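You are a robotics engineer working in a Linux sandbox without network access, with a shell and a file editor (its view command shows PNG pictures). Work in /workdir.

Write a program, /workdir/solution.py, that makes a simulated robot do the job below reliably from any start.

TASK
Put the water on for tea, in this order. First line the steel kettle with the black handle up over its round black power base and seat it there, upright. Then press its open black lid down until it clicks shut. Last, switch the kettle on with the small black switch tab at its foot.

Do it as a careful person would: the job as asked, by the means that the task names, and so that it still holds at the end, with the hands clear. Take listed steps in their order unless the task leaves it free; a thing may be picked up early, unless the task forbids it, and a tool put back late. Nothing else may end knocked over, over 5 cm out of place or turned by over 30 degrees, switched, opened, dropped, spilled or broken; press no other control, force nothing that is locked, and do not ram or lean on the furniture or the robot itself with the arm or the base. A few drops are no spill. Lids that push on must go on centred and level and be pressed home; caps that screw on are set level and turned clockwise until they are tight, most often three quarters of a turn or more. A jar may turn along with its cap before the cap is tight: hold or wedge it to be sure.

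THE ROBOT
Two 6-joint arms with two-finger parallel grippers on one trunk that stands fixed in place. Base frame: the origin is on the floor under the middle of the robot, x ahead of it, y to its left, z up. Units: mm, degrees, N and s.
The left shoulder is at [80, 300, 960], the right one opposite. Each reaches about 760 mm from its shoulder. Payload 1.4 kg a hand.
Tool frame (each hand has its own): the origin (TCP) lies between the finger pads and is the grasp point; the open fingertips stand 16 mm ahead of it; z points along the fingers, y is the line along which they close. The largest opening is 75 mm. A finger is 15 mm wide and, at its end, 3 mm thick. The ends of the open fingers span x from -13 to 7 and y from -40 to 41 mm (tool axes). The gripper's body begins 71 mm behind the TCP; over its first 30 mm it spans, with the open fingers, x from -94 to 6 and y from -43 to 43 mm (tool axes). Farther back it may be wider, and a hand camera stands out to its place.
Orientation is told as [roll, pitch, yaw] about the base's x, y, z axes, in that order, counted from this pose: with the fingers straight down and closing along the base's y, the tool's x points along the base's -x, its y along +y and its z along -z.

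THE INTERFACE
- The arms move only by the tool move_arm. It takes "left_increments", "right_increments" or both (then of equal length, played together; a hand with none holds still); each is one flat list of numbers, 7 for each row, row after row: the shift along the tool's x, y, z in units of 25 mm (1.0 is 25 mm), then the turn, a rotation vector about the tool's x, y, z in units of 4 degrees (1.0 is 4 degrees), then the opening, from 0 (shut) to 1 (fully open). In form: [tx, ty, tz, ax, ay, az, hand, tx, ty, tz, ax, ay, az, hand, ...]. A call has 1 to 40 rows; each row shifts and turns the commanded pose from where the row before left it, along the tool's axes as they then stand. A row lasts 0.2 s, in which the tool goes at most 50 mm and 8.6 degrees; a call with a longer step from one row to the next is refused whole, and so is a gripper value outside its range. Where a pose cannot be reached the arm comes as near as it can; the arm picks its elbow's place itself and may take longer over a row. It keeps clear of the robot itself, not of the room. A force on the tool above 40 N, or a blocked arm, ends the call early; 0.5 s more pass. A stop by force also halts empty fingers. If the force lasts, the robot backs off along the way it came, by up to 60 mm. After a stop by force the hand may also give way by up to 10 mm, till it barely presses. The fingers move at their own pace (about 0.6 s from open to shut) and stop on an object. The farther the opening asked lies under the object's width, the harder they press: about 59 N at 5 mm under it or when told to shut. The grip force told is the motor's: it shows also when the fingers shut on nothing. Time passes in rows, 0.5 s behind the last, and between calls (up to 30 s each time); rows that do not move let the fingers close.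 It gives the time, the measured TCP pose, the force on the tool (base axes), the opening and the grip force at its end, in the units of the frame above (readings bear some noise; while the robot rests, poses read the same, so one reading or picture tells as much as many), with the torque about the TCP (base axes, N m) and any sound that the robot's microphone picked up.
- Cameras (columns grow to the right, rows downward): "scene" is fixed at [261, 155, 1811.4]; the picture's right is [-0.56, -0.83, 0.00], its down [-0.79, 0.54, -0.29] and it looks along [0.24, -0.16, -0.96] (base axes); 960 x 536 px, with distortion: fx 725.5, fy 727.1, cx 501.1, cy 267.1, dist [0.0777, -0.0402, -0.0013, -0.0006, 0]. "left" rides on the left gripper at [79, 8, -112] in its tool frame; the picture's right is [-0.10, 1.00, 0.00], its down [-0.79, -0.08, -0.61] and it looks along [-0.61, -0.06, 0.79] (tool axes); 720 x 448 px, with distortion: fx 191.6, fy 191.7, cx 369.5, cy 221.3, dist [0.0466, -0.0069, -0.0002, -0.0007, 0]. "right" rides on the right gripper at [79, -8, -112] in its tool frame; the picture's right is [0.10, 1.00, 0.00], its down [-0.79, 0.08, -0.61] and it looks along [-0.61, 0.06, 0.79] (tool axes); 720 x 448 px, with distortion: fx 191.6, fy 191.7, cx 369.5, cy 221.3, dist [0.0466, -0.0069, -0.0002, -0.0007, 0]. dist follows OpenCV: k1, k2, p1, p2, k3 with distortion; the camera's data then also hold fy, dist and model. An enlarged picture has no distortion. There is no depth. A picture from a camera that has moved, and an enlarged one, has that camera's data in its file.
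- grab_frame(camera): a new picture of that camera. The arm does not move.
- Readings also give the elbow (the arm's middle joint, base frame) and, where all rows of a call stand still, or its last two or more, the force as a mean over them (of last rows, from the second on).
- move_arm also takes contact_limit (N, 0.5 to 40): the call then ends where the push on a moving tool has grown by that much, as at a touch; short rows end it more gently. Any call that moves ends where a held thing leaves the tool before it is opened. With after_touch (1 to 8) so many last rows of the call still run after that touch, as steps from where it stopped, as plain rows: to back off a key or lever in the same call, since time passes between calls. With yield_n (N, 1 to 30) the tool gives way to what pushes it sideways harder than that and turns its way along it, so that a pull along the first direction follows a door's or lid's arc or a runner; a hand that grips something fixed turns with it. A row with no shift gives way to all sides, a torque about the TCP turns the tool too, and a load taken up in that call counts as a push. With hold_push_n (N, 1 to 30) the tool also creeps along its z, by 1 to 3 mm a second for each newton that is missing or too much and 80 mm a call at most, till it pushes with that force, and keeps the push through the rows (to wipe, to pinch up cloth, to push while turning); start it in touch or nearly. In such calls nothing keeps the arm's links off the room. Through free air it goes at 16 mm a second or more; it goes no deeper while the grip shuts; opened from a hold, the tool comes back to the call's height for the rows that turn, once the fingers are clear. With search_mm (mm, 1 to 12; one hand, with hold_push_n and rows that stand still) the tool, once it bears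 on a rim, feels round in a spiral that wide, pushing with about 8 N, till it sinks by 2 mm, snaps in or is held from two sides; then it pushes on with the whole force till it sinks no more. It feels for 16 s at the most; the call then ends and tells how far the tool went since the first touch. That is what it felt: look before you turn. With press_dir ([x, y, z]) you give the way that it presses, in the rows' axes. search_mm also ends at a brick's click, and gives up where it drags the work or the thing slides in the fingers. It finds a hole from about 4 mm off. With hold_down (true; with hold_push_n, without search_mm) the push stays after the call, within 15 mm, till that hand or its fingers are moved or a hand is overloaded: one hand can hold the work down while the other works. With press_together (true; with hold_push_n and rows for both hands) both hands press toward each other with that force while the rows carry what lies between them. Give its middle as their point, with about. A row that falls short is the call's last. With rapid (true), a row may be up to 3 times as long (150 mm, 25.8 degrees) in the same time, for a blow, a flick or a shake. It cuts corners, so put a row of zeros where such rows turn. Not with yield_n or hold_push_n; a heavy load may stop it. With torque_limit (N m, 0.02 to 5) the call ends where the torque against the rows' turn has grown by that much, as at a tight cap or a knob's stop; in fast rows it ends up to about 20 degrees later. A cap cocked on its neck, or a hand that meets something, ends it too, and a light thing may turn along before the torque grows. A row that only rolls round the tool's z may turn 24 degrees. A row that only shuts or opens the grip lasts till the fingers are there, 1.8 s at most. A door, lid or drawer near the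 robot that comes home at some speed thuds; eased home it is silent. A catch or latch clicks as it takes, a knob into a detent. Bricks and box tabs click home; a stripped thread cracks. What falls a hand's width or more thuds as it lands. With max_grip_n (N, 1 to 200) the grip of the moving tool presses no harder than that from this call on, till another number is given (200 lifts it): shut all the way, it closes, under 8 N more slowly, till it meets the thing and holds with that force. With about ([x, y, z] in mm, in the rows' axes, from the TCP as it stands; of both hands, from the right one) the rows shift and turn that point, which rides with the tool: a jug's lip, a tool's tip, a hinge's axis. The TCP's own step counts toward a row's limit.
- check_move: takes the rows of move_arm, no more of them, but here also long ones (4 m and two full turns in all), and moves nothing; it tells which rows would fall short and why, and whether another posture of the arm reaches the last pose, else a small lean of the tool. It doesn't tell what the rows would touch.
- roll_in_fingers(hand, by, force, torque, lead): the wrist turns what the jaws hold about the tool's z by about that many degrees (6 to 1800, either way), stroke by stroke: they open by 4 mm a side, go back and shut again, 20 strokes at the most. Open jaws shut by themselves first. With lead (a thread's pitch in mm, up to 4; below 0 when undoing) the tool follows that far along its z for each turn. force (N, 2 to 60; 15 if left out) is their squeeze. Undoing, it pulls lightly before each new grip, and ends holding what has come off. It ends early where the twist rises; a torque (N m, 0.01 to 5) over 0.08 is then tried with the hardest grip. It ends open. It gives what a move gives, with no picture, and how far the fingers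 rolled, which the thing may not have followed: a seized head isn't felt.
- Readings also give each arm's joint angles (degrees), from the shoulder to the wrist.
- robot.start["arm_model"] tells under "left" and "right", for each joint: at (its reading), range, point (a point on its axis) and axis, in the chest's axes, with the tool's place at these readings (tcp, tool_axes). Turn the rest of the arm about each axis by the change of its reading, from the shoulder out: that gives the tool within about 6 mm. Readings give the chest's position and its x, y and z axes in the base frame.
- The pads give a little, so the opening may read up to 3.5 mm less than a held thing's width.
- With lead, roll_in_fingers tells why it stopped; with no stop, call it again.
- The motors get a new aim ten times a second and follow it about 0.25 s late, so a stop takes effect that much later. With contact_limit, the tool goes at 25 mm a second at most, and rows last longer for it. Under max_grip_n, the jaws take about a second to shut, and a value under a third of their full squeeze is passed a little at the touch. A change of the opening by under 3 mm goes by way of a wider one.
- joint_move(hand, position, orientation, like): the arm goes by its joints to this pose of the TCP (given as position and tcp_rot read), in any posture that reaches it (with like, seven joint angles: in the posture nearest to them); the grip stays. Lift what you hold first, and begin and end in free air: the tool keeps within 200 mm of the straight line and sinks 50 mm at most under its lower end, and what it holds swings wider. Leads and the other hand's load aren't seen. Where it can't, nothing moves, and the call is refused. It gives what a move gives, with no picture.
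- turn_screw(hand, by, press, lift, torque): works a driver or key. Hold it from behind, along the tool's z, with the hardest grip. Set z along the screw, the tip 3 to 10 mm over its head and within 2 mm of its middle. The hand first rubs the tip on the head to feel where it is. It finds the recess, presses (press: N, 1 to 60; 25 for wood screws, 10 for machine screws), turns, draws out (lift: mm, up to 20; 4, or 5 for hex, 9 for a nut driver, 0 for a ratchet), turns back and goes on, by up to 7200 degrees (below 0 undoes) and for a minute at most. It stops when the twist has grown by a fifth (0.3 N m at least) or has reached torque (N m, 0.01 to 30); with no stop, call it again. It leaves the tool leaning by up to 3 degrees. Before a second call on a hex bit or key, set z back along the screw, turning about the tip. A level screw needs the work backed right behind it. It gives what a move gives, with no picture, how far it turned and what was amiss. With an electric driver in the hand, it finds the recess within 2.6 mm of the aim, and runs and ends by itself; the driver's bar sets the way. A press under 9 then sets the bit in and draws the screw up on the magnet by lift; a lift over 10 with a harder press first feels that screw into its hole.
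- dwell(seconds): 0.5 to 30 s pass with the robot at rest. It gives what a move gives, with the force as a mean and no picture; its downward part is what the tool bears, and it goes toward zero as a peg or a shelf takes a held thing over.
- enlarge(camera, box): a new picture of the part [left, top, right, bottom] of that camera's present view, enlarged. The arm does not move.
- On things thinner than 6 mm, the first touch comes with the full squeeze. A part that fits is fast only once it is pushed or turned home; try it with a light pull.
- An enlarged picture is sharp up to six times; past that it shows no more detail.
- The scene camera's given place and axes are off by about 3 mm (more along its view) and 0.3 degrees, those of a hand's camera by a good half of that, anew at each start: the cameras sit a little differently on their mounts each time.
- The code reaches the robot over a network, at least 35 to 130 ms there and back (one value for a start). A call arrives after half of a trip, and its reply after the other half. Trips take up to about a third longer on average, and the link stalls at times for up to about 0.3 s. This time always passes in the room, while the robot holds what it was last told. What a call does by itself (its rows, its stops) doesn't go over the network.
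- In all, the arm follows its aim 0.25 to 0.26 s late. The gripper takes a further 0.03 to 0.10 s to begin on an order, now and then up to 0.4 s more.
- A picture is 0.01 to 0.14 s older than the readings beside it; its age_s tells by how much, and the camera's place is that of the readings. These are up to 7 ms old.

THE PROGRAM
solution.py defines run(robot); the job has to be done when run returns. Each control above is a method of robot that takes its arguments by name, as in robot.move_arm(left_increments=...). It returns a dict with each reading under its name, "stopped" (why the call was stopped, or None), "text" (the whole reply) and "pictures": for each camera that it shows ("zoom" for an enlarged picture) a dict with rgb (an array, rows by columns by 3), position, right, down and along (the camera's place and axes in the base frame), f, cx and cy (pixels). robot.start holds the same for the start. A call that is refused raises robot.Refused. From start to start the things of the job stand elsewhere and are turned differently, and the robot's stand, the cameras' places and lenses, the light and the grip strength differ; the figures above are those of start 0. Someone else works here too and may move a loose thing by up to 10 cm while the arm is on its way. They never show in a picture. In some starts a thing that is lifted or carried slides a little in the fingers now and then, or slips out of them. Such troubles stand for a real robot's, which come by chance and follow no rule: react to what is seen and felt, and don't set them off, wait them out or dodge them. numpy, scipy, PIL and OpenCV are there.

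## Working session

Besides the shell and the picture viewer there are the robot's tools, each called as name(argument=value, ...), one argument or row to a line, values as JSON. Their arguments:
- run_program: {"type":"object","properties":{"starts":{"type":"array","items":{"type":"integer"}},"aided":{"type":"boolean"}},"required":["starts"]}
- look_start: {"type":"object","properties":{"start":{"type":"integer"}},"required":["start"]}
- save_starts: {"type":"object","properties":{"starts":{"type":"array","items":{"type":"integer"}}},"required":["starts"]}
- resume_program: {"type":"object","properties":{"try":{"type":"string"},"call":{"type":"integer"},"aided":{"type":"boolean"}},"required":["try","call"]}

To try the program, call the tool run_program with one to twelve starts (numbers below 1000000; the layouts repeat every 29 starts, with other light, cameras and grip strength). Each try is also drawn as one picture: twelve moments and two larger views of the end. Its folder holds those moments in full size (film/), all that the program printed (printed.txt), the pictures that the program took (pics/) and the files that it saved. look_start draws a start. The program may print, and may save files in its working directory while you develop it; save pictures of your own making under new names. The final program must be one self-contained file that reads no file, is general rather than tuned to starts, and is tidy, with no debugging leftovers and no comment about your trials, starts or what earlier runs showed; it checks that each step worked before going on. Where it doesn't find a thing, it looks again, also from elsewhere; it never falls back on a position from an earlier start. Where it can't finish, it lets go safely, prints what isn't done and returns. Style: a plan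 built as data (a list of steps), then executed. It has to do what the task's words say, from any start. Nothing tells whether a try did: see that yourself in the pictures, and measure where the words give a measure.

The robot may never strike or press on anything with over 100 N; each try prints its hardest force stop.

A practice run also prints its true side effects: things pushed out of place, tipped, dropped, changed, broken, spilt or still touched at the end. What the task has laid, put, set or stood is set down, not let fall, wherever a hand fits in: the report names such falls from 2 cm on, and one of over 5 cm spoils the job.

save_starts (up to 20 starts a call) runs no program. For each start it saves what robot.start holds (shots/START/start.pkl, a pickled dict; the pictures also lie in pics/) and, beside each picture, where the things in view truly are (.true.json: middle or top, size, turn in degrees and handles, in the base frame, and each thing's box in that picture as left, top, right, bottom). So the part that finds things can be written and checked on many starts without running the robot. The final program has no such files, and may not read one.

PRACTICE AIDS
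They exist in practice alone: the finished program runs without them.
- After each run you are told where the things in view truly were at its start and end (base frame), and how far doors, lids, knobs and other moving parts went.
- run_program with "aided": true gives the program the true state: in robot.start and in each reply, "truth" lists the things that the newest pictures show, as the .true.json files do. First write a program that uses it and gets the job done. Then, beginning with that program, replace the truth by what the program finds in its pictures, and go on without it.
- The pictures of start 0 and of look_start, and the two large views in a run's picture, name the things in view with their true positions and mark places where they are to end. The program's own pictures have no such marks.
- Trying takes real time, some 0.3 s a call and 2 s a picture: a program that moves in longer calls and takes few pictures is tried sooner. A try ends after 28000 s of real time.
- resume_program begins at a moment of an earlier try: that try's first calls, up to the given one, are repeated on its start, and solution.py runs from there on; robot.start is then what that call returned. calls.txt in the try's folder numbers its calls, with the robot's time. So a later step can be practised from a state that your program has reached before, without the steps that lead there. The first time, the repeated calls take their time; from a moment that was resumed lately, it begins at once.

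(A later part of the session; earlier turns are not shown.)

View /workdir/view/m0.png

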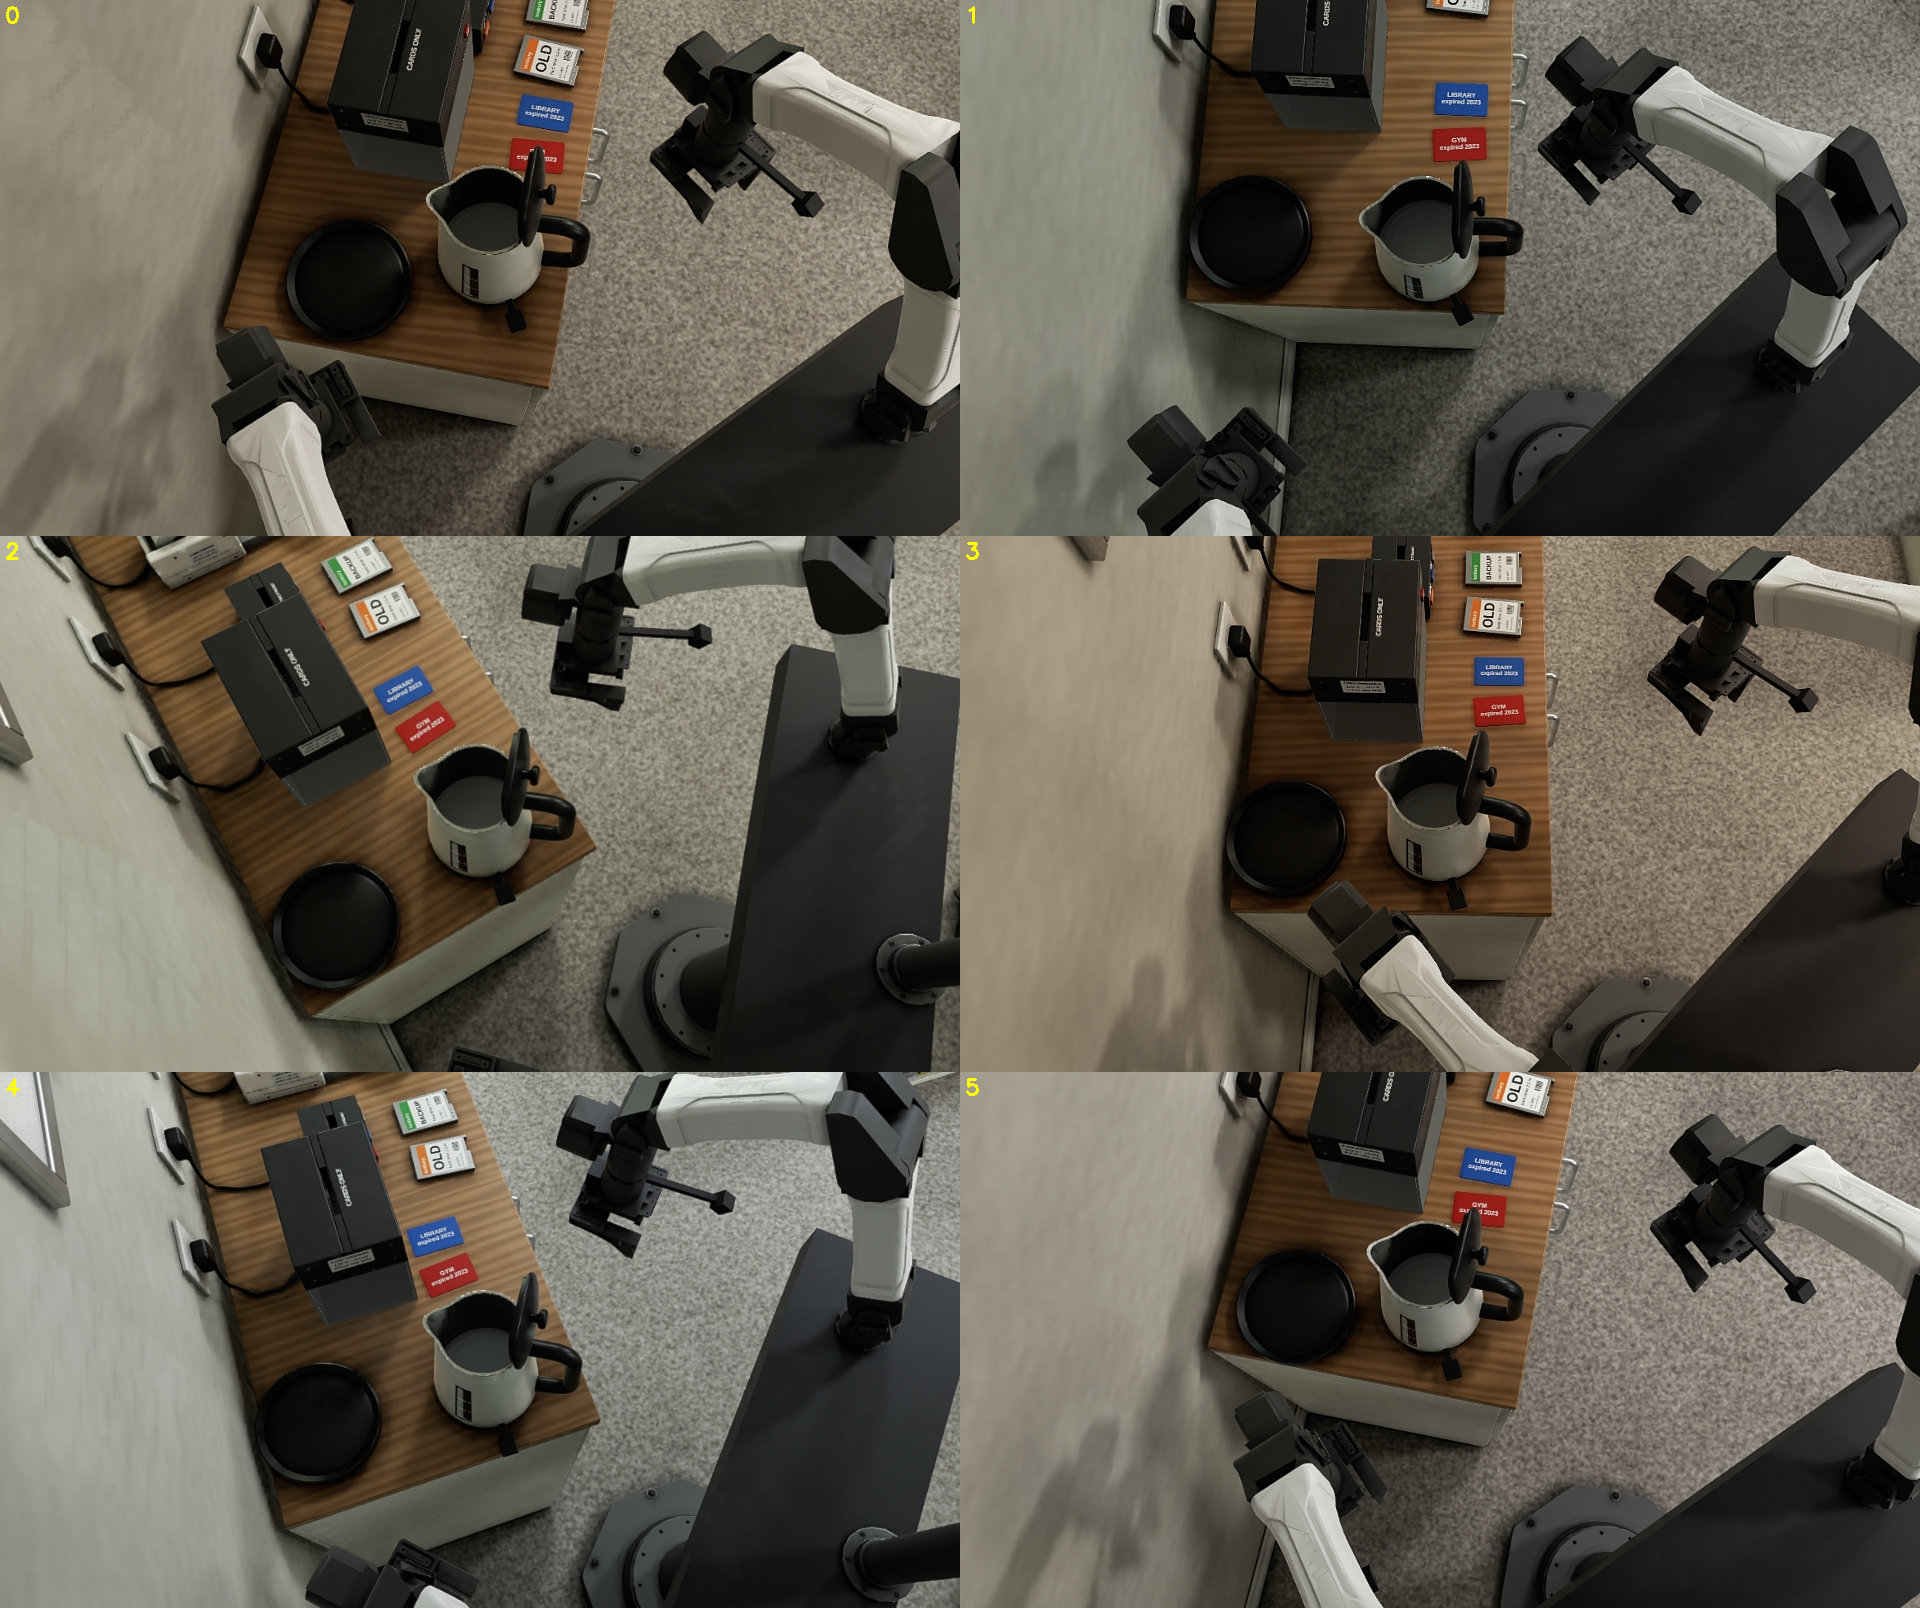

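View /workdir/view/m6.png

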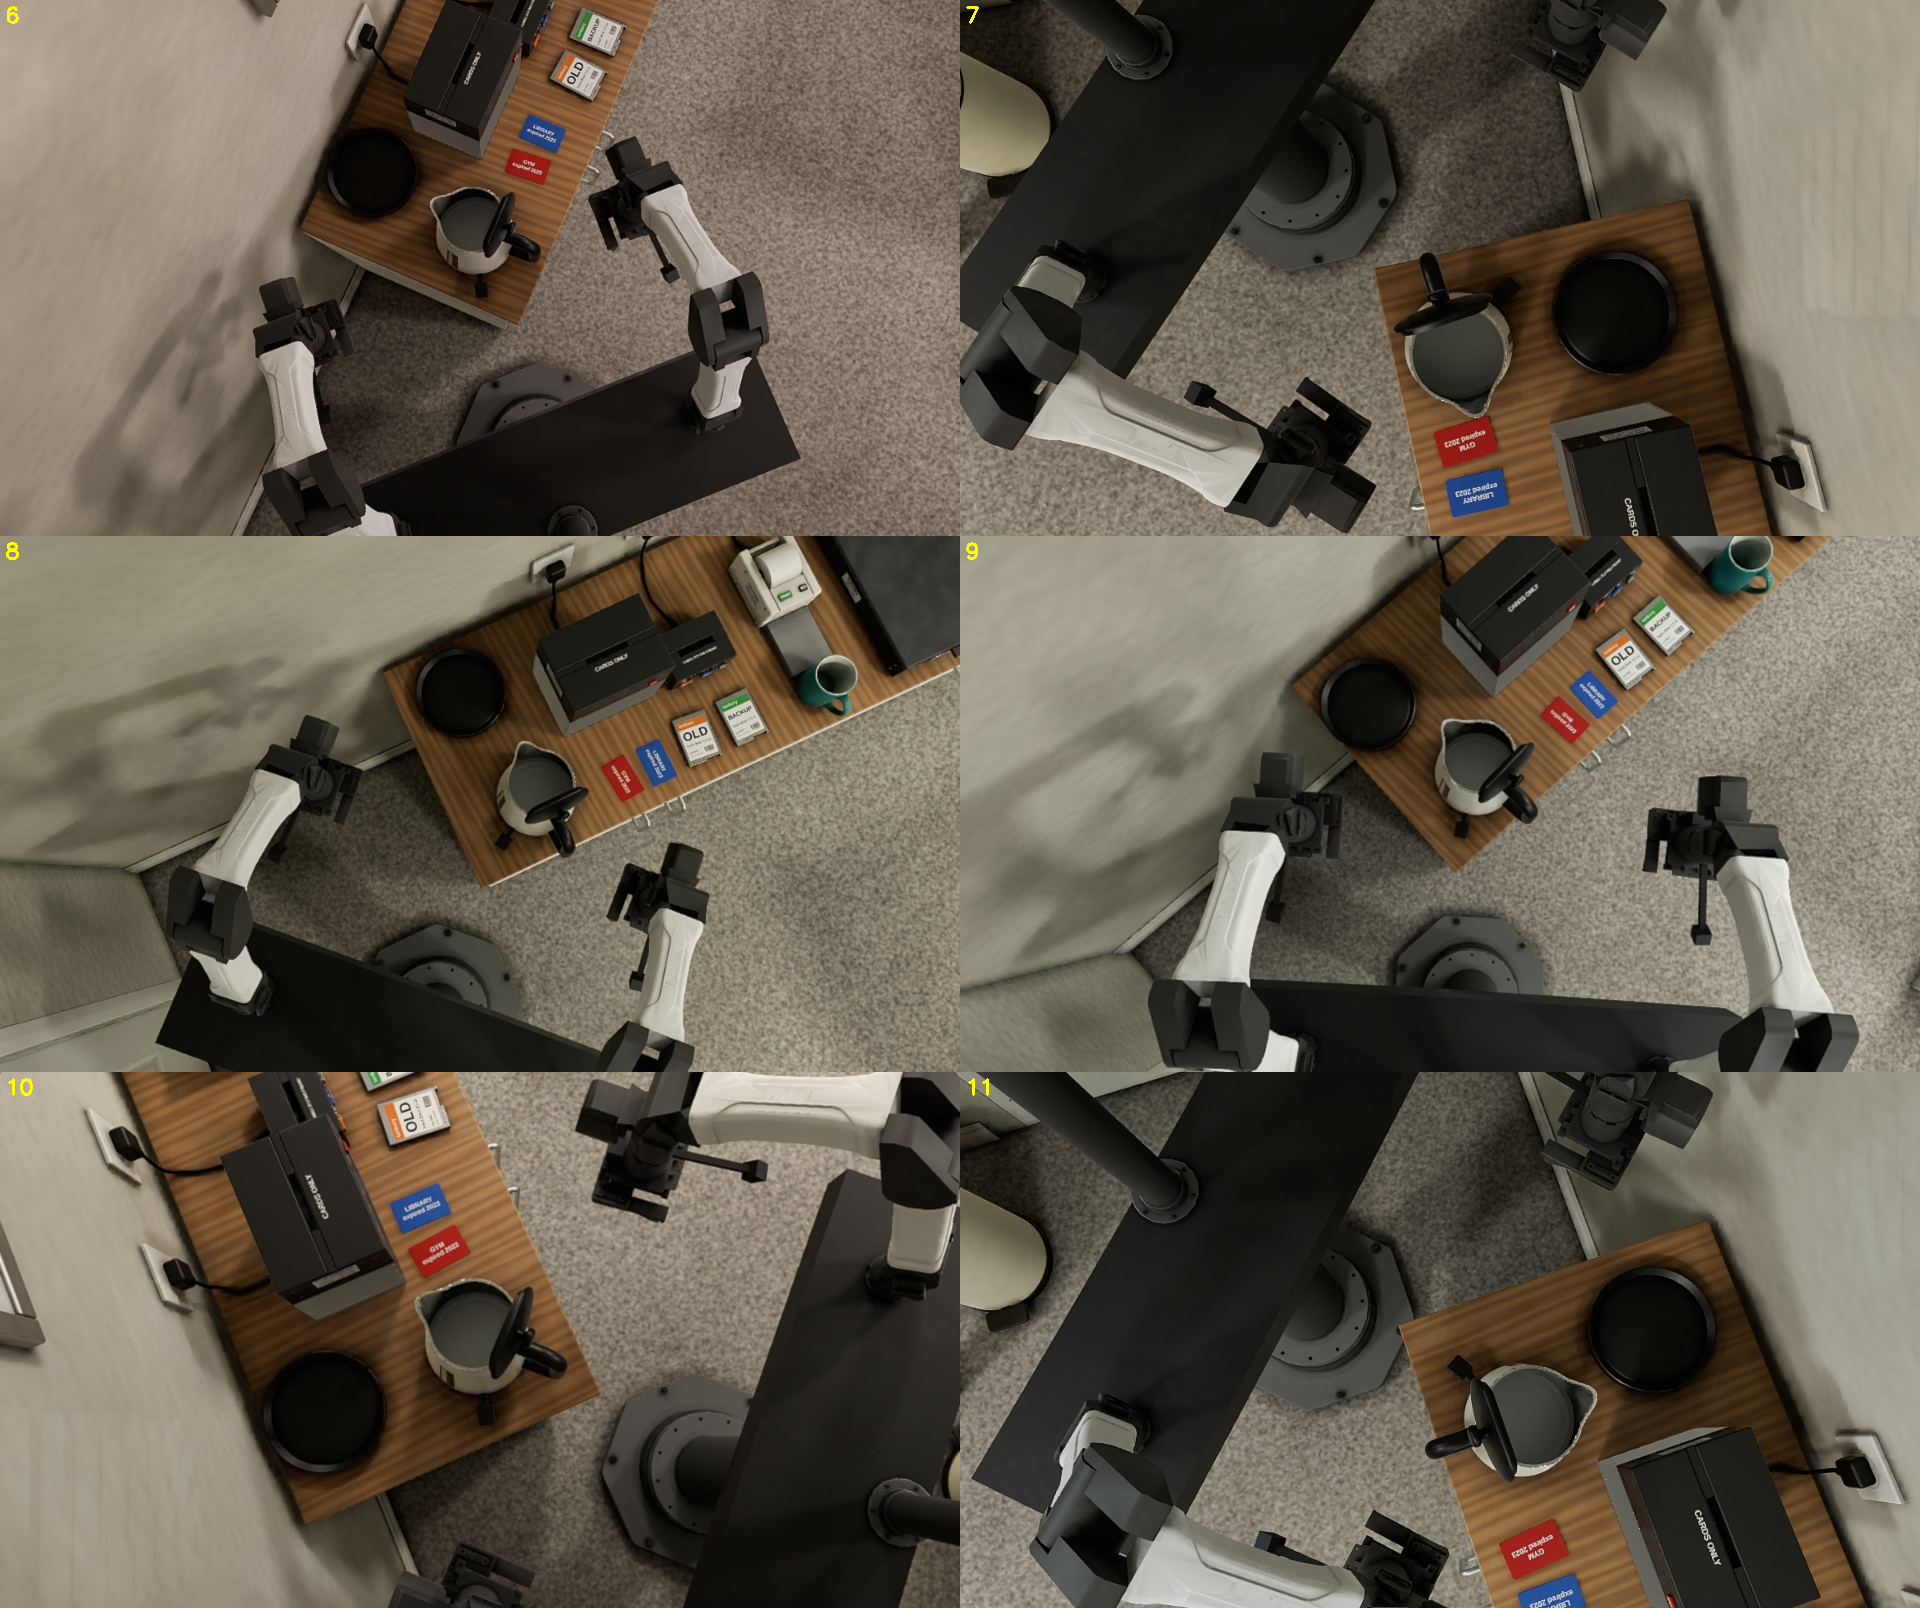

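View /workdir/view/m12.png

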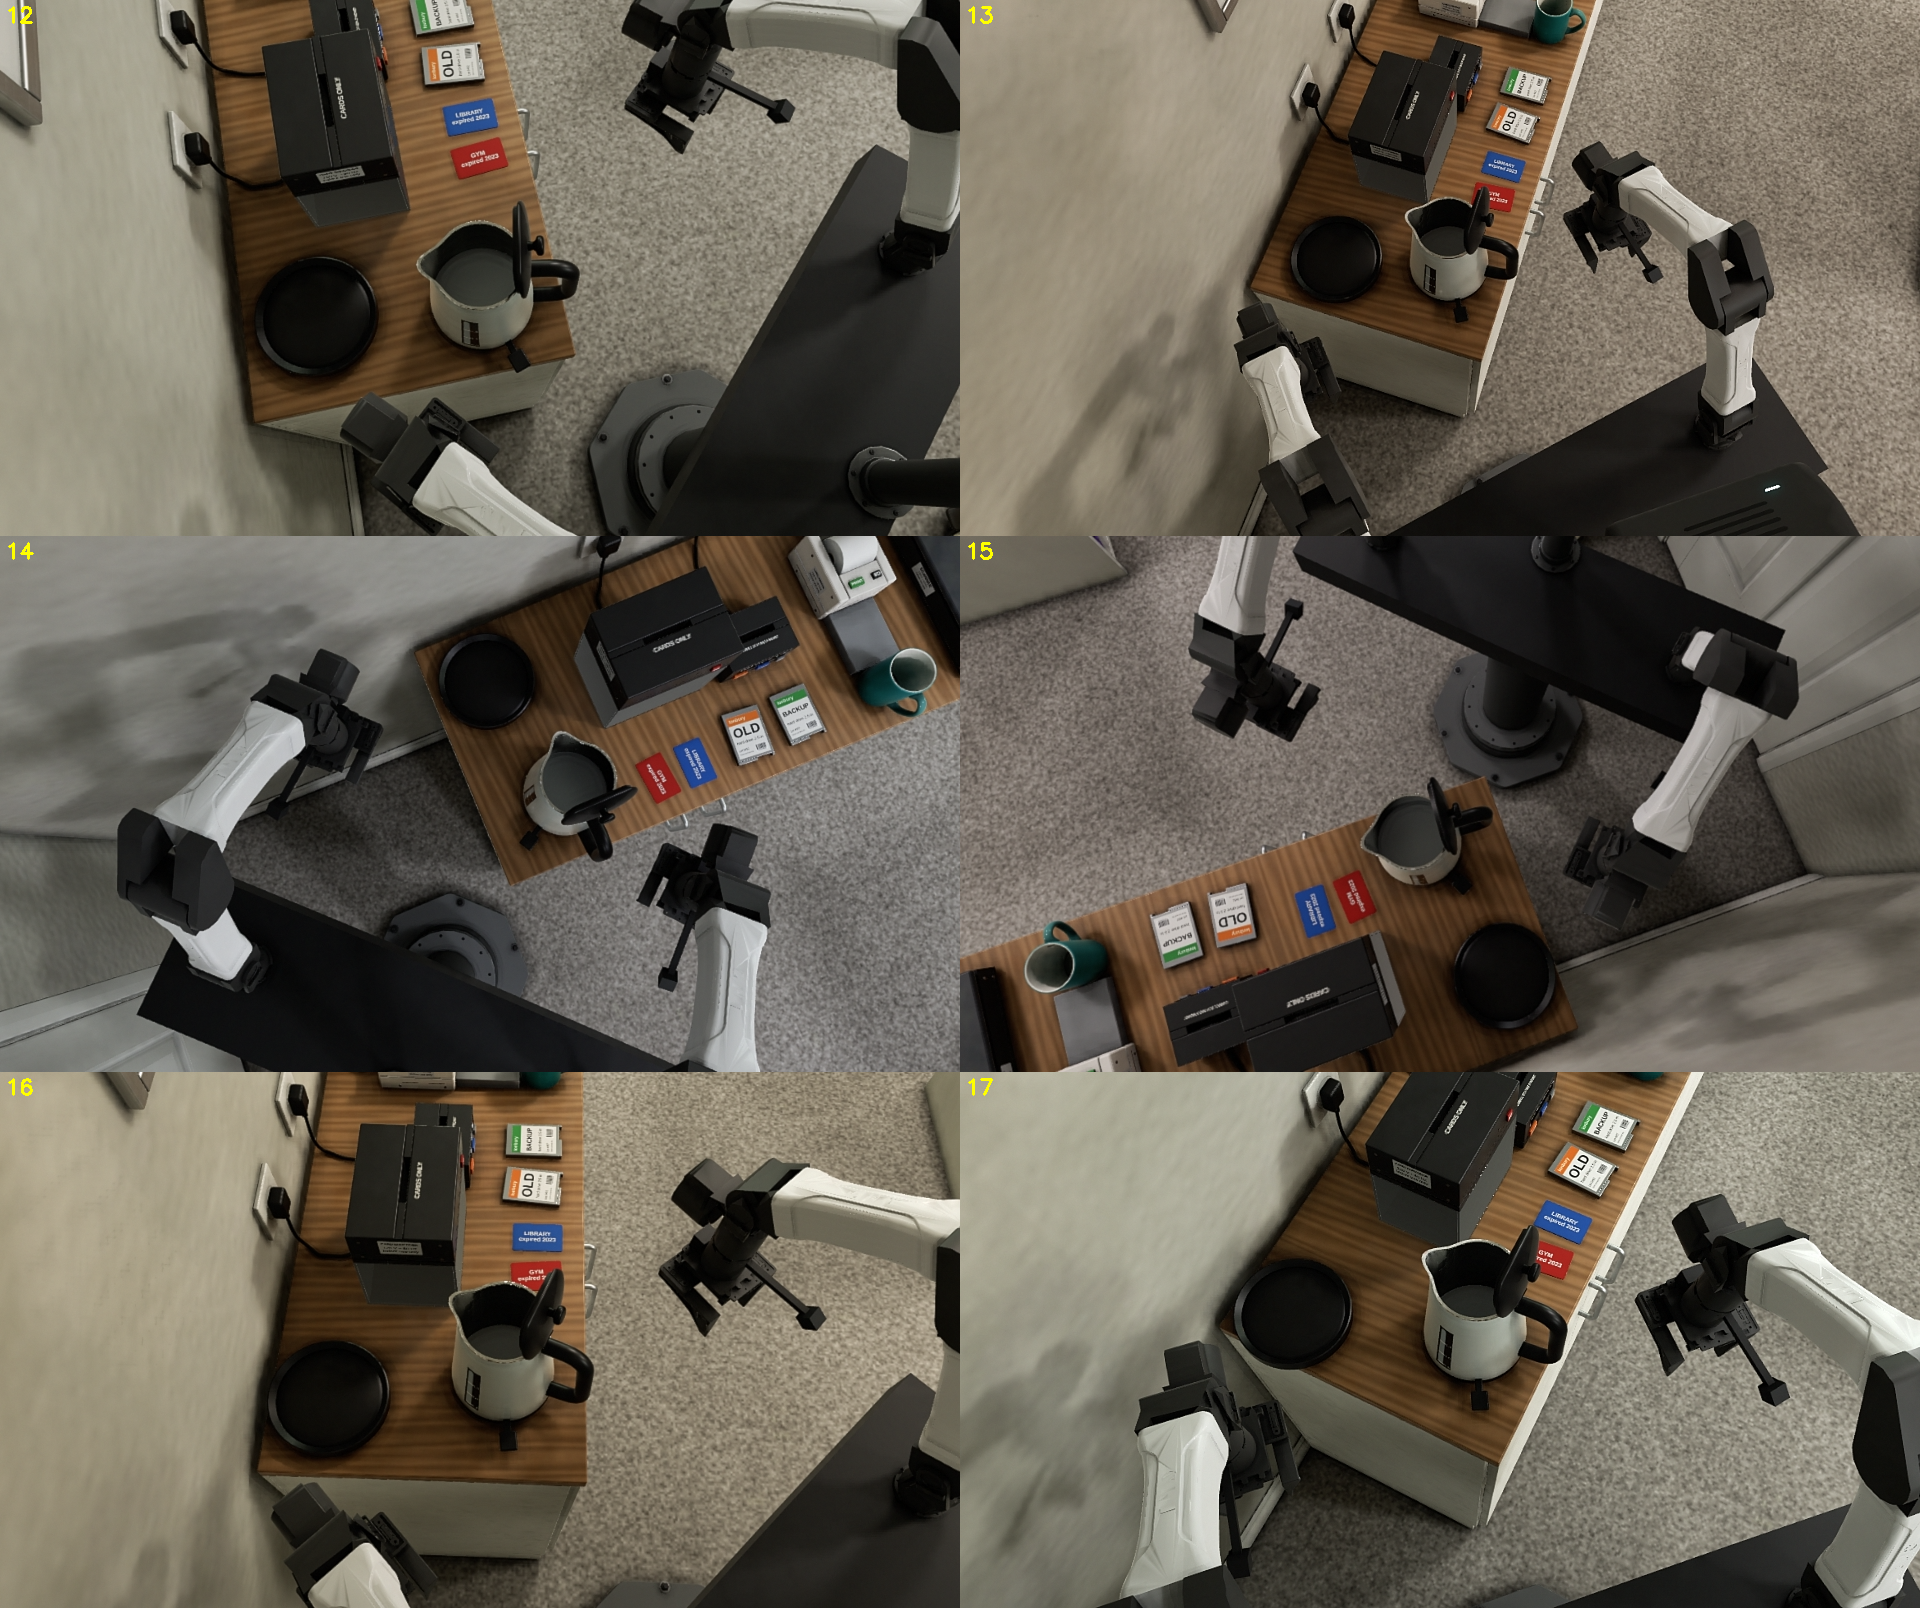

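```bash
cd /workdir; cat > dev/tab.py <<'E'
import json, numpy as np, pickle, sys, os
for i in sorted(int(x) for x in os.listdir('shots')):
    T={}
    for c in ['left','right','scene']:
        for t in json.load(open(f'shots/{i}/pics/000_{c}.true.json'))['things']:
            n=t['name']+('_top' if 'top' in t else '')
            T[n]=t
    d=pickle.load(open(f'shots/{i}/start.pkl','rb'))
    k=T.get('kettle');b=T.get('kettle base');l=T.get('kettle lid');s=T.get('kettle switch')
    print(i,'K',k['centre'],k['size'],k['yaw'],k['foot_top_z'],'H',k['handles'],'B',b['centre'],b['size'],T.get('kettle base_top',{}).get('top'))
    if l: print('     L',l['centre'],l['handles'],l['pivot'],l['axis'],l['now'],l['shut_open'])
    if s: print('     S',s['centre'],s['handles'],s['pivot'],s['axis'],s['shut_open'])
    print('     ', [n for n in T if 'kettle' not in n], d['left_position'], d['right_position'], d['pictures']['scene']['position'])
E
python3 dev/tab.py
```

```text
0 K [522.0, -43.0, 858.0] [219.0, 156.0, 196.0] -135.0 [760.0, 956.0] H [[455.0, -109.0, 873.0]] B [627.0, 175.0, 771.0] [179.0, 179.0, 23.0] [627.0, 175.0, 777.0]
     L [507.0, -58.0, 1016.0] [[491.0, -73.0, 1036.0]] [500.0, -64.0, 959.0] [0.71, -0.71, 0.0] 81.8 [0.0, 82.0]
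     S [436.0, 9.0, 782.0] [[431.0, 10.0, 786.0]] [474.0, -2.0, 782.0] [-0.26, -0.97, 0.0] [0.0, 14.0]
      ['gym card', 'library card', 'old drive', 'card shredder power button'] [397.4, 299.6, 884.8] [399.1, -303.5, 884.5] [ 261.   155.  1811.4]
1 K [494.0, -86.0, 858.0] [219.0, 156.0, 196.0] -135.0 [760.0, 956.0] H [[428.0, -152.0, 873.0]] B [718.0, 118.0, 771.0] [179.0, 179.0, 23.0] [718.0, 118.0, 777.0]
     L [479.0, -102.0, 1016.0] [[464.0, -116.0, 1036.0]] [473.0, -107.0, 959.0] [0.71, -0.71, 0.0] 81.8 [0.0, 82.0]
     S [409.0, -35.0, 782.0] [[404.0, -33.0, 786.0]] [446.0, -45.0, 782.0] [-0.26, -0.97, 0.0] [0.0, 14.0]
      ['gym card', 'library card', 'old drive'] [393.8, 300.5, 892.9] [396.7, -301.0, 884.4] [ 313.8   52.1 1857. ]
2 K [516.0, -70.0, 858.0] [219.0, 156.0, 196.0] -176.0 [760.0, 956.0] H [[423.0, -77.0, 873.0]] B [709.0, 127.0, 771.0] [179.0, 179.0, 23.0] [709.0, 127.0, 777.0]
     L [494.0, -72.0, 1016.0] [[473.0, -73.0, 1036.0]] [486.0, -72.0, 959.0] [0.07, -1.0, 0.0] 81.8 [0.0, 82.0]
     S [485.0, 25.0, 782.0] [[482.0, 29.0, 786.0]] [507.0, -8.0, 782.0] [-0.83, -0.56, 0.0] [0.0, 14.0]
      ['gym card', 'library card', 'old drive', 'card shredder power button'] [396.8, 300.6, 884.6] [398.1, -297.2, 884.2] [ 433.5  209.3 1831.2]
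3 K [550.0, 77.0, 858.0] [219.0, 156.0, 196.0] -149.0 [760.0, 956.0] H [[470.0, 29.0, 873.0]] B [733.0, 267.0, 771.0] [179.0, 179.0, 23.0] [733.0, 267.0, 777.0]
     L [532.0, 66.0, 1016.0] [[513.0, 55.0, 1036.0]] [524.0, 62.0, 959.0] [0.51, -0.86, 0.0] 81.8 [0.0, 82.0]
     S [480.0, 148.0, 782.0] [[476.0, 150.0, 786.0]] [514.0, 129.0, 782.0] [-0.49, -0.87, 0.0] [0.0, 14.0]
      ['gym card', 'library card', 'old drive'] [397.0, 302.8, 885.4] [399.5, -302.6, 884.4] [ 294.3  319.8 1836.9]
4 K [486.0, -35.0, 858.0] [219.0, 156.0, 196.0] -167.0 [760.0, 956.0] H [[394.0, -57.0, 873.0]] B [706.0, 142.0, 771.0] [179.0, 179.0, 23.0] [706.0, 142.0, 777.0]
     L [465.0, -41.0, 1016.0] [[444.0, -45.0, 1036.0]] [456.0, -42.0, 959.0] [0.23, -0.97, 0.0] 81.8 [0.0, 82.0]
     S [440.0, 53.0, 782.0] [[437.0, 57.0, 786.0]] [467.0, 24.0, 782.0] [-0.73, -0.68, 0.0] [0.0, 14.0]
      ['gym card', 'library card', 'old drive', 'card shredder power button', 'card shredder'] [395.2, 302.1, 886.3] [396.9, -298.8, 884.4] [ 343.   279.2 1821.1]
5 K [587.0, 16.0, 858.0] [219.0, 156.0, 196.0] -138.0 [760.0, 956.0] H [[518.0, -46.0, 873.0]] B [720.0, 215.0, 771.0] [179.0, 179.0, 23.0] [720.0, 215.0, 777.0]
     L [571.0, 1.0, 1016.0] [[555.0, -12.0, 1036.0]] [565.0, -4.0, 959.0] [0.67, -0.74, 0.0] 81.8 [0.0, 82.0]
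     S [504.0, 72.0, 782.0] [[499.0, 73.0, 786.0]] [541.0, 60.0, 782.0] [-0.31, -0.95, 0.0] [0.0, 14.0]
      ['gym card', 'library card'] [398.0, 296.9, 886.1] [398.3, -302.2, 884.4] [ 326.9  167.2 1855.8]
6 K [509.0, -57.0, 858.0] [219.0, 156.0, 196.0] -135.0 [760.0, 956.0] H [[443.0, -123.0, 873.0]] B [727.0, 113.0, 771.0] [179.0, 179.0, 23.0] [727.0, 113.0, 777.0]
     L [494.0, -73.0, 1016.0] [[479.0, -87.0, 1036.0]] [488.0, -78.0, 959.0] [0.71, -0.71, 0.0] 81.8 [0.0, 82.0]
     S [424.0, -6.0, 782.0] [[419.0, -4.0, 786.0]] [461.0, -16.0, 782.0] [-0.26, -0.97, 0.0] [0.0, 14.0]
      ['gym card', 'library card', 'old drive', 'card shredder power button', 'card shredder'] [396.9, 301.6, 885.4] [398.0, -300.9, 884.3] [ 305.9    5.5 2211.9]
7 K [512.0, -93.0, 858.0] [219.0, 156.0, 196.0] 141.0 [760.0, 956.0] H [[439.0, -34.0, 873.0]] B [704.0, 52.0, 771.0] [179.0, 179.0, 23.0] [704.0, 52.0, 777.0]
     L [495.0, -79.0, 1016.0] [[479.0, -66.0, 1036.0]] [489.0, -74.0, 959.0] [-0.63, -0.78, 0.0] 81.8 [0.0, 82.0]
     S [554.0, -2.0, 782.0] [[555.0, 3.0, 786.0]] [548.0, -41.0, 782.0] [-0.99, 0.16, 0.0] [0.0, 14.0]
      ['gym card', 'library card', 'old drive'] [396.3, 302.4, 886.5] [397.1, -300.7, 884.2] [ 505.3  -63.4 1845. ]
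8 K [555.0, -76.0, 858.0] [219.0, 156.0, 196.0] -135.0 [760.0, 956.0] H [[489.0, -142.0, 873.0]] B [723.0, 160.0, 771.0] [179.0, 179.0, 23.0] [723.0, 160.0, 777.0]
     L [540.0, -92.0, 1016.0] [[525.0, -106.0, 1036.0]] [534.0, -97.0, 959.0] [0.71, -0.71, 0.0] 81.8 [0.0, 82.0]
     S [469.0, -25.0, 782.0] [[465.0, -23.0, 786.0]] [507.0, -35.0, 782.0] [-0.26, -0.97, 0.0] [0.0, 14.0]
      ['gym card', 'library card', 'old drive', 'card shredder power button'] [397.5, 303.2, 885.8] [399.1, -297.6, 884.3] [ 383.6  -49.1 2208. ]
9 K [538.0, 5.0, 858.0] [219.0, 156.0, 196.0] -131.0 [760.0, 956.0] H [[476.0, -66.0, 873.0]] B [680.0, 243.0, 771.0] [179.0, 179.0, 23.0] [680.0, 243.0, 777.0]
     L [524.0, -12.0, 1016.0] [[510.0, -27.0, 1036.0]] [518.0, -18.0, 959.0] [0.75, -0.66, 0.0] 81.8 [0.0, 82.0]
     S [449.0, 50.0, 782.0] [[445.0, 51.0, 786.0]] [488.0, 43.0, 782.0] [-0.2, -0.98, 0.0] [0.0, 14.0]
      ['gym card', 'library card', 'old drive'] [393.1, 302.1, 889.5] [396.0, -301.3, 884.2] [ 386.9   46.4 1867.1]
10 K [541.0, -17.0, 858.0] [219.0, 156.0, 196.0] 178.0 [760.0, 956.0] H [[447.0, -14.0, 873.0]] B [747.0, 161.0, 771.0] [179.0, 179.0, 23.0] [747.0, 161.0, 777.0]
     L [519.0, -16.0, 1016.0] [[498.0, -15.0, 1036.0]] [511.0, -16.0, 959.0] [-0.03, -1.0, 0.0] 81.8 [0.0, 82.0]
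     S [520.0, 81.0, 782.0] [[517.0, 85.0, 786.0]] [538.0, 46.0, 782.0] [-0.88, -0.47, 0.0] [0.0, 14.0]
      ['gym card', 'library card', 'old drive', 'card shredder power button'] [397.2, 300.7, 885.3] [398.0, -297.8, 884.4] [ 488.2  102.3 1872.4]
11 K [493.0, -84.0, 858.0] [219.0, 156.0, 196.0] -135.0 [760.0, 956.0] H [[426.0, -151.0, 873.0]] B [629.0, 137.0, 771.0] [179.0, 179.0, 23.0] [629.0, 137.0, 777.0]
     L [478.0, -100.0, 1016.0] [[462.0, -115.0, 1036.0]] [471.0, -106.0, 959.0] [0.71, -0.71, 0.0] 81.8 [0.0, 82.0]
     S [407.0, -33.0, 782.0] [[402.0, -32.0, 786.0]] [445.0, -43.0, 782.0] [-0.26, -0.97, 0.0] [0.0, 14.0]
      ['gym card', 'library card', 'old drive', 'card shredder power button', 'card shredder', 'backup drive'] [397.5, 300.0, 885.4] [398.5, -300.8, 884.1] [ 447.7 -125.2 1816. ]
12 K [507.0, 47.0, 858.0] [219.0, 156.0, 196.0] -147.0 [760.0, 956.0] H [[428.0, -4.0, 873.0]] B [726.0, 223.0, 771.0] [179.0, 179.0, 23.0] [726.0, 223.0, 777.0]
     L [489.0, 34.0, 1016.0] [[471.0, 23.0, 1036.0]] [482.0, 30.0, 959.0] [0.54, -0.84, 0.0] 81.8 [0.0, 82.0]
     S [434.0, 114.0, 782.0] [[430.0, 117.0, 786.0]] [469.0, 97.0, 782.0] [-0.46, -0.89, 0.0] [0.0, 14.0]
      ['gym card', 'library card', 'old drive'] [397.3, 301.2, 885.0] [397.8, -299.1, 884.6] [ 367.8  268.4 1847.7]
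13 K [547.0, -68.0, 858.0] [219.0, 156.0, 196.0] -135.0 [760.0, 956.0] H [[481.0, -134.0, 873.0]] B [682.0, 150.0, 771.0] [179.0, 179.0, 23.0] [682.0, 150.0, 777.0]
     L [532.0, -84.0, 1016.0] [[517.0, -98.0, 1036.0]] [526.0, -89.0, 959.0] [0.71, -0.71, 0.0] 81.8 [0.0, 82.0]
     S [462.0, -17.0, 782.0] [[457.0, -16.0, 786.0]] [499.0, -27.0, 782.0] [-0.26, -0.97, 0.0] [0.0, 14.0]
      ['gym card', 'library card', 'old drive', 'card shredder power button'] [398.6, 301.0, 885.7] [399.4, -300.6, 884.9] [  97.   178.5 2136.1]
14 K [509.0, -101.0, 858.0] [219.0, 156.0, 196.0] -135.0 [760.0, 956.0] H [[443.0, -167.0, 873.0]] B [672.0, 139.0, 771.0] [179.0, 179.0, 23.0] [672.0, 139.0, 777.0]
     L [494.0, -116.0, 1016.0] [[479.0, -131.0, 1036.0]] [488.0, -122.0, 959.0] [0.71, -0.71, 0.0] 81.8 [0.0, 82.0]
     S [424.0, -49.0, 782.0] [[419.0, -48.0, 786.0]] [461.0, -60.0, 782.0] [-0.26, -0.97, 0.0] [0.0, 14.0]
      ['gym card', 'library card', 'old drive', 'card shredder power button', 'card shredder'] [398.5, 300.9, 884.2] [396.2, -298.4, 884.1] [ 362.1  -12.3 1839.1]
15 K [517.0, 24.0, 858.0] [219.0, 156.0, 196.0] 131.0 [760.0, 956.0] H [[455.0, 94.0, 873.0]] B [683.0, 240.0, 771.0] [179.0, 179.0, 23.0] [683.0, 240.0, 777.0]
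     L [502.0, 40.0, 1016.0] [[489.0, 56.0, 1036.0]] [497.0, 46.0, 959.0] [-0.75, -0.66, 0.0] 81.8 [0.0, 82.0]
     S [574.0, 105.0, 782.0] [[575.0, 110.0, 786.0]] [561.0, 68.0, 782.0] [-0.95, 0.33, 0.0] [0.0, 14.0]
      ['gym card', 'library card', 'old drive'] [399.1, 302.9, 885.5] [397.6, -298.9, 884.4] [ 598.2  108.6 1855.6]
16 K [546.0, -49.0, 858.0] [219.0, 156.0, 196.0] -159.0 [760.0, 956.0] H [[458.0, -83.0, 873.0]] B [725.0, 182.0, 771.0] [179.0, 179.0, 23.0] [725.0, 182.0, 777.0]
     L [526.0, -57.0, 1016.0] [[506.0, -64.0, 1036.0]] [518.0, -60.0, 959.0] [0.36, -0.93, 0.0] 81.8 [0.0, 82.0]
     S [488.0, 32.0, 782.0] [[484.0, 36.0, 786.0]] [519.0, 8.0, 782.0] [-0.63, -0.78, 0.0] [0.0, 14.0]
      ['gym card', 'library card', 'old drive', 'card shredder power button'] [397.8, 299.6, 884.7] [393.6, -300.9, 884.3] [ 267.9  261.5 1813.2]
17 K [546.0, -67.0, 858.0] [219.0, 156.0, 196.0] -135.0 [760.0, 956.0] H [[480.0, -134.0, 873.0]] B [690.0, 211.0, 771.0] [179.0, 179.0, 23.0] [690.0, 211.0, 777.0]
     L [531.0, -83.0, 1016.0] [[516.0, -98.0, 1036.0]] [525.0, -89.0, 959.0] [0.71, -0.71, 0.0] 81.8 [0.0, 82.0]
     S [461.0, -16.0, 782.0] [[456.0, -15.0, 786.0]] [499.0, -26.0, 782.0] [-0.26, -0.97, 0.0] [0.0, 14.0]
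      ['gym card', 'library card', 'old drive', 'card shredder power button'] [396.2, 301.0, 887.1] [395.0, -297.3, 885.8] [ 161.8  112.6 1803.7]
18 K [519.0, -54.0, 858.0] [219.0, 156.0, 196.0] 130.0 [760.0, 956.0] H [[460.0, 18.0, 873.0]] B [701.0, 134.0, 771.0] [179.0, 179.0, 23.0] [701.0, 134.0, 777.0]
     L [505.0, -38.0, 1016.0] [[492.0, -21.0, 1036.0]] [500.0, -31.0, 959.0] [-0.77, -0.64, 0.0] 81.8 [0.0, 82.0]
     S [578.0, 26.0, 782.0] [[580.0, 31.0, 786.0]] [565.0, -11.0, 782.0] [-0.94, 0.35, 0.0] [0.0, 14.0]
      ['gym card', 'library card', 'old drive', 'card shredder power button'] [396.0, 301.5, 886.1] [393.6, -302.2, 884.4] [ 538.3   78.1 2200.9]
19 K [484.0, -41.0, 858.0] [219.0, 156.0, 196.0] 149.0 [760.0, 956.0] H [[404.0, 6.0, 873.0]] B [660.0, 155.0, 771.0] [179.0, 179.0, 23.0] [660.0, 155.0, 777.0]
     L [465.0, -31.0, 1016.0] [[447.0, -20.0, 1036.0]] [458.0, -26.0, 959.0] [-0.51, -0.86, 0.0] 81.8 [0.0, 82.0]
     S [513.0, 54.0, 782.0] [[513.0, 59.0, 786.0]] [512.0, 15.0, 782.0] [-1.0, 0.01, 0.0] [0.0, 14.0]
      ['gym card', 'library card', 'old drive', 'card shredder power button', 'card shredder'] [399.4, 298.6, 884.3] [395.4, -297.6, 884.4] [ 502.8  155.2 2183.1]
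```

```bash
cd /workdir; cat > solution.py <<'E'
import os, time
import numpy as np
def run(robot):
    print(os.getcwd(), os.listdir('.'), os.path.exists('/workdir/dev'))
    print([m for m in dir(robot) if not m.startswith('_')])
    print(robot.start['text'])
    r = robot.enlarge(camera='scene', box=[410,130,610,340])
    print(r['text']); print({k:(v if k!='rgb' else v.shape) for k,v in r['pictures']['zoom'].items()})
    r = robot.enlarge(camera='scene', box=[275,210,425,350])
    print({k:(v if k!='rgb' else v.shape) for k,v in r['pictures']['zoom'].items()})
    r = robot.enlarge(camera='right', box=[470,200,720,448])
    print({k:(v if k!='rgb' else v.shape) for k,v in r['pictures']['zoom'].items()})
    r = robot.enlarge(camera='left', box=[0,190,270,448])
    r = robot.check_move(right_increments=[0,0,-4,0,0,0,1, 0,0,0,0,-20,0,1])
    print(r)
    r = robot.move_arm(right_increments=[0,0,-1,0,0,0,1]*3)
    print(r['text']); print(list(r), list(r['pictures']))
    r = robot.grab_frame(camera='right')
    print(r['text']); print(list(r), list(r['pictures']))
    r = robot.dwell(seconds=1)
    print(r['text']); print(list(r))
E
```

```text
(no output)
```

run_program(
  starts=[0],
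  aided=true,
)

```text
start 0: the program ran to its end; ended at 4 s after 8 calls; force stops 0; side effects: none; picture: runs/002_start0/film.png
truly, at the start (base frame, mm): kettle middle [522.0, -43.0, 858.0], turned -135.0 degrees; kettle base top [627.0, 175.0, 777.0], turned -145.0 degrees; kettle lid middle [507.0, -58.0, 1016.0], turned to 81.8 degrees (shut 0.0, open 82.0); kettle switch middle [436.0, 9.0, 782.0], turned to 0.0 degrees (shut 0.0, open 14.0); kettle base middle [627.0, 175.0, 771.0], turned -55.0 degrees; gym card middle [639.0, -173.0, 761.0], turned -130.0 degrees; library card middle [692.0, -226.0, 761.0], turned -135.0 degrees; old drive middle [764.0, -283.0, 765.0], turned -50.0 degrees; card shredder power button middle [787.0, -146.0, 930.0], slid to -0.0 (shut 0.0, open 2.0)
truly, at the end (base frame, mm): kettle middle [522.0, -43.0, 858.0], turned -135.0 degrees; kettle base top [627.0, 175.0, 777.0], turned -145.0 degrees; kettle lid middle [507.0, -58.0, 1016.0], turned to 81.8 degrees (shut 0.0, open 82.0); kettle switch middle [436.0, 9.0, 782.0], turned to 0.0 degrees (shut 0.0, open 14.0); kettle base middle [627.0, 175.0, 771.0], turned -55.0 degrees; gym card middle [639.0, -173.0, 761.0], turned -130.0 degrees; library card middle [692.0, -226.0, 761.0], turned -135.0 degrees; old drive middle [764.0, -283.0, 765.0], turned -50.0 degrees; card shredder power button middle [787.0, -146.0, 930.0], slid to -0.0 (shut 0.0, open 2.0)
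truly, parts that move: kettle lid turns from 0 (shut) to 82 (open) degrees: 81.8 at the start, 81.8 to 81.8 on the way, 81.8 at the end; kettle switch turns from 0 (shut) to 14 (open) degrees: 0 at the start, 0 to 0 on the way, 0 at the end; card shredder power button slides from 0 (shut) to 2 (open) mm: -0 at the start, -0 to -0 on the way, -0 at the end
30.0]], 'moves': 'slides', 'axis': [0.71, 0.71, 0.0], 'now': -0.0, 'shut_open': [0.0, 2.0]}], 'pictures': {}}
time_s: 1.9
left_position: [397.4, 299.3, 884.8]
left_tcp_rot: [0.4, -0.1, -0.6]
left_force: [0.5, 0.0, 0.4]
left_ft_torque: [0.05, 0.03, -0.02]
left_finger_gap: 75.0
left_gripper_force: 0.1
left_joint angles: [0.3, 26.8, 0.0, 93.2, 59.9, 90.4, -0.2]
left_elbow: [200.7, 300.4, 1196.0]
right_position: [398.3, -303.6, 954.1]
right_tcp_rot: [-0.5, 0.5, -0.1]
right_force: [0.6, 0.1, -2.6]
right_ft_torque: [-0.01, -0.07, 0.06]
right_finger_gap: 75.0
right_gripper_force: 0.1
right_joint angles: [-0.3, 25.2, 0.0, 79.7, 75.6, 90.5, -0.2]
right_elbow: [191.6, -300.8, 1198.2]
right joints allow a turn about the tool's z of: [120.0, -120.0]
chest position: [0.1, 0.0, 960.1]
chest axes: [[1.0, 0.0, 0.0], [0.0, 1.0, 0.0], [0.0, 0.0, 1.0]]
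['stopped', 'text', 'time_s', 'left_position', 'left_tcp_rot', 'left_force', 'left_ft_torque', 'left_finger_gap', 'left_gripper_force', 'left_joint angles', 'left_elbow', 'right_position', 'right_tcp_rot', 'right_force', 'right_ft_torque', 'right_finger_gap', 'right_gripper_force', 'right_joint angles', 'right_elbow', "right joints allow a turn about the tool's z of", 'chest position', 'chest axes', 'truth', 'pictures'] []
taken
['stopped', 'text', 'taken', 'truth', 'pictures'] ['right']
time_s: 3.6
left_position: [397.4, 299.3, 884.8]
left_tcp_rot: [0.4, -0.1, -0.6]
left_force: [-0.6, 0.7, 0.8]
left_mean force: [-0.16, -0.18, 0.03]
left_ft_torque: [-0.01, 0.0, -0.02]
left_finger_gap: 75.0
left_gripper_force: 0.0
left_joint angles: [0.3, 26.8, 0.0, 93.2, 59.9, 90.4, -0.2]
left_elbow: [200.7, 300.4, 1196.0]
right_position: [398.4, -303.8, 954.2]
right_tcp_rot: [-0.5, 0.5, -0.1]
right_force: [-1.1, 0.3, -1.4]
right_mean force: [-0.19, -0.36, -1.92]
right_ft_torque: [0.0, -0.05, 0.05]
right_finger_gap: 75.0
right_gripper_force: 0.0
right_joint angles: [-0.3, 25.2, 0.0, 79.7, 75.6, 90.5, -0.3]
right_elbow: [191.6, -300.8, 1198.2]
chest position: [0.1, 0.0, 960.1]
chest axes: [[1.0, 0.0, 0.0], [0.0, 1.0, 0.0], [0.0, 0.0, 1.0]]
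['stopped', 'text', 'time_s', 'left_position', 'left_tcp_rot', 'left_force', 'left_mean force', 'left_ft_torque', 'left_finger_gap', 'left_gripper_force', 'left_joint angles', 'left_elbow', 'right_position', 'right_tcp_rot', 'right_force', 'right_mean force', 'right_ft_torque', 'right_finger_gap', 'right_gripper_force', 'right_joint angles', 'right_elbow', 'chest position', 'chest axes', 'truth', 'pictures']
```

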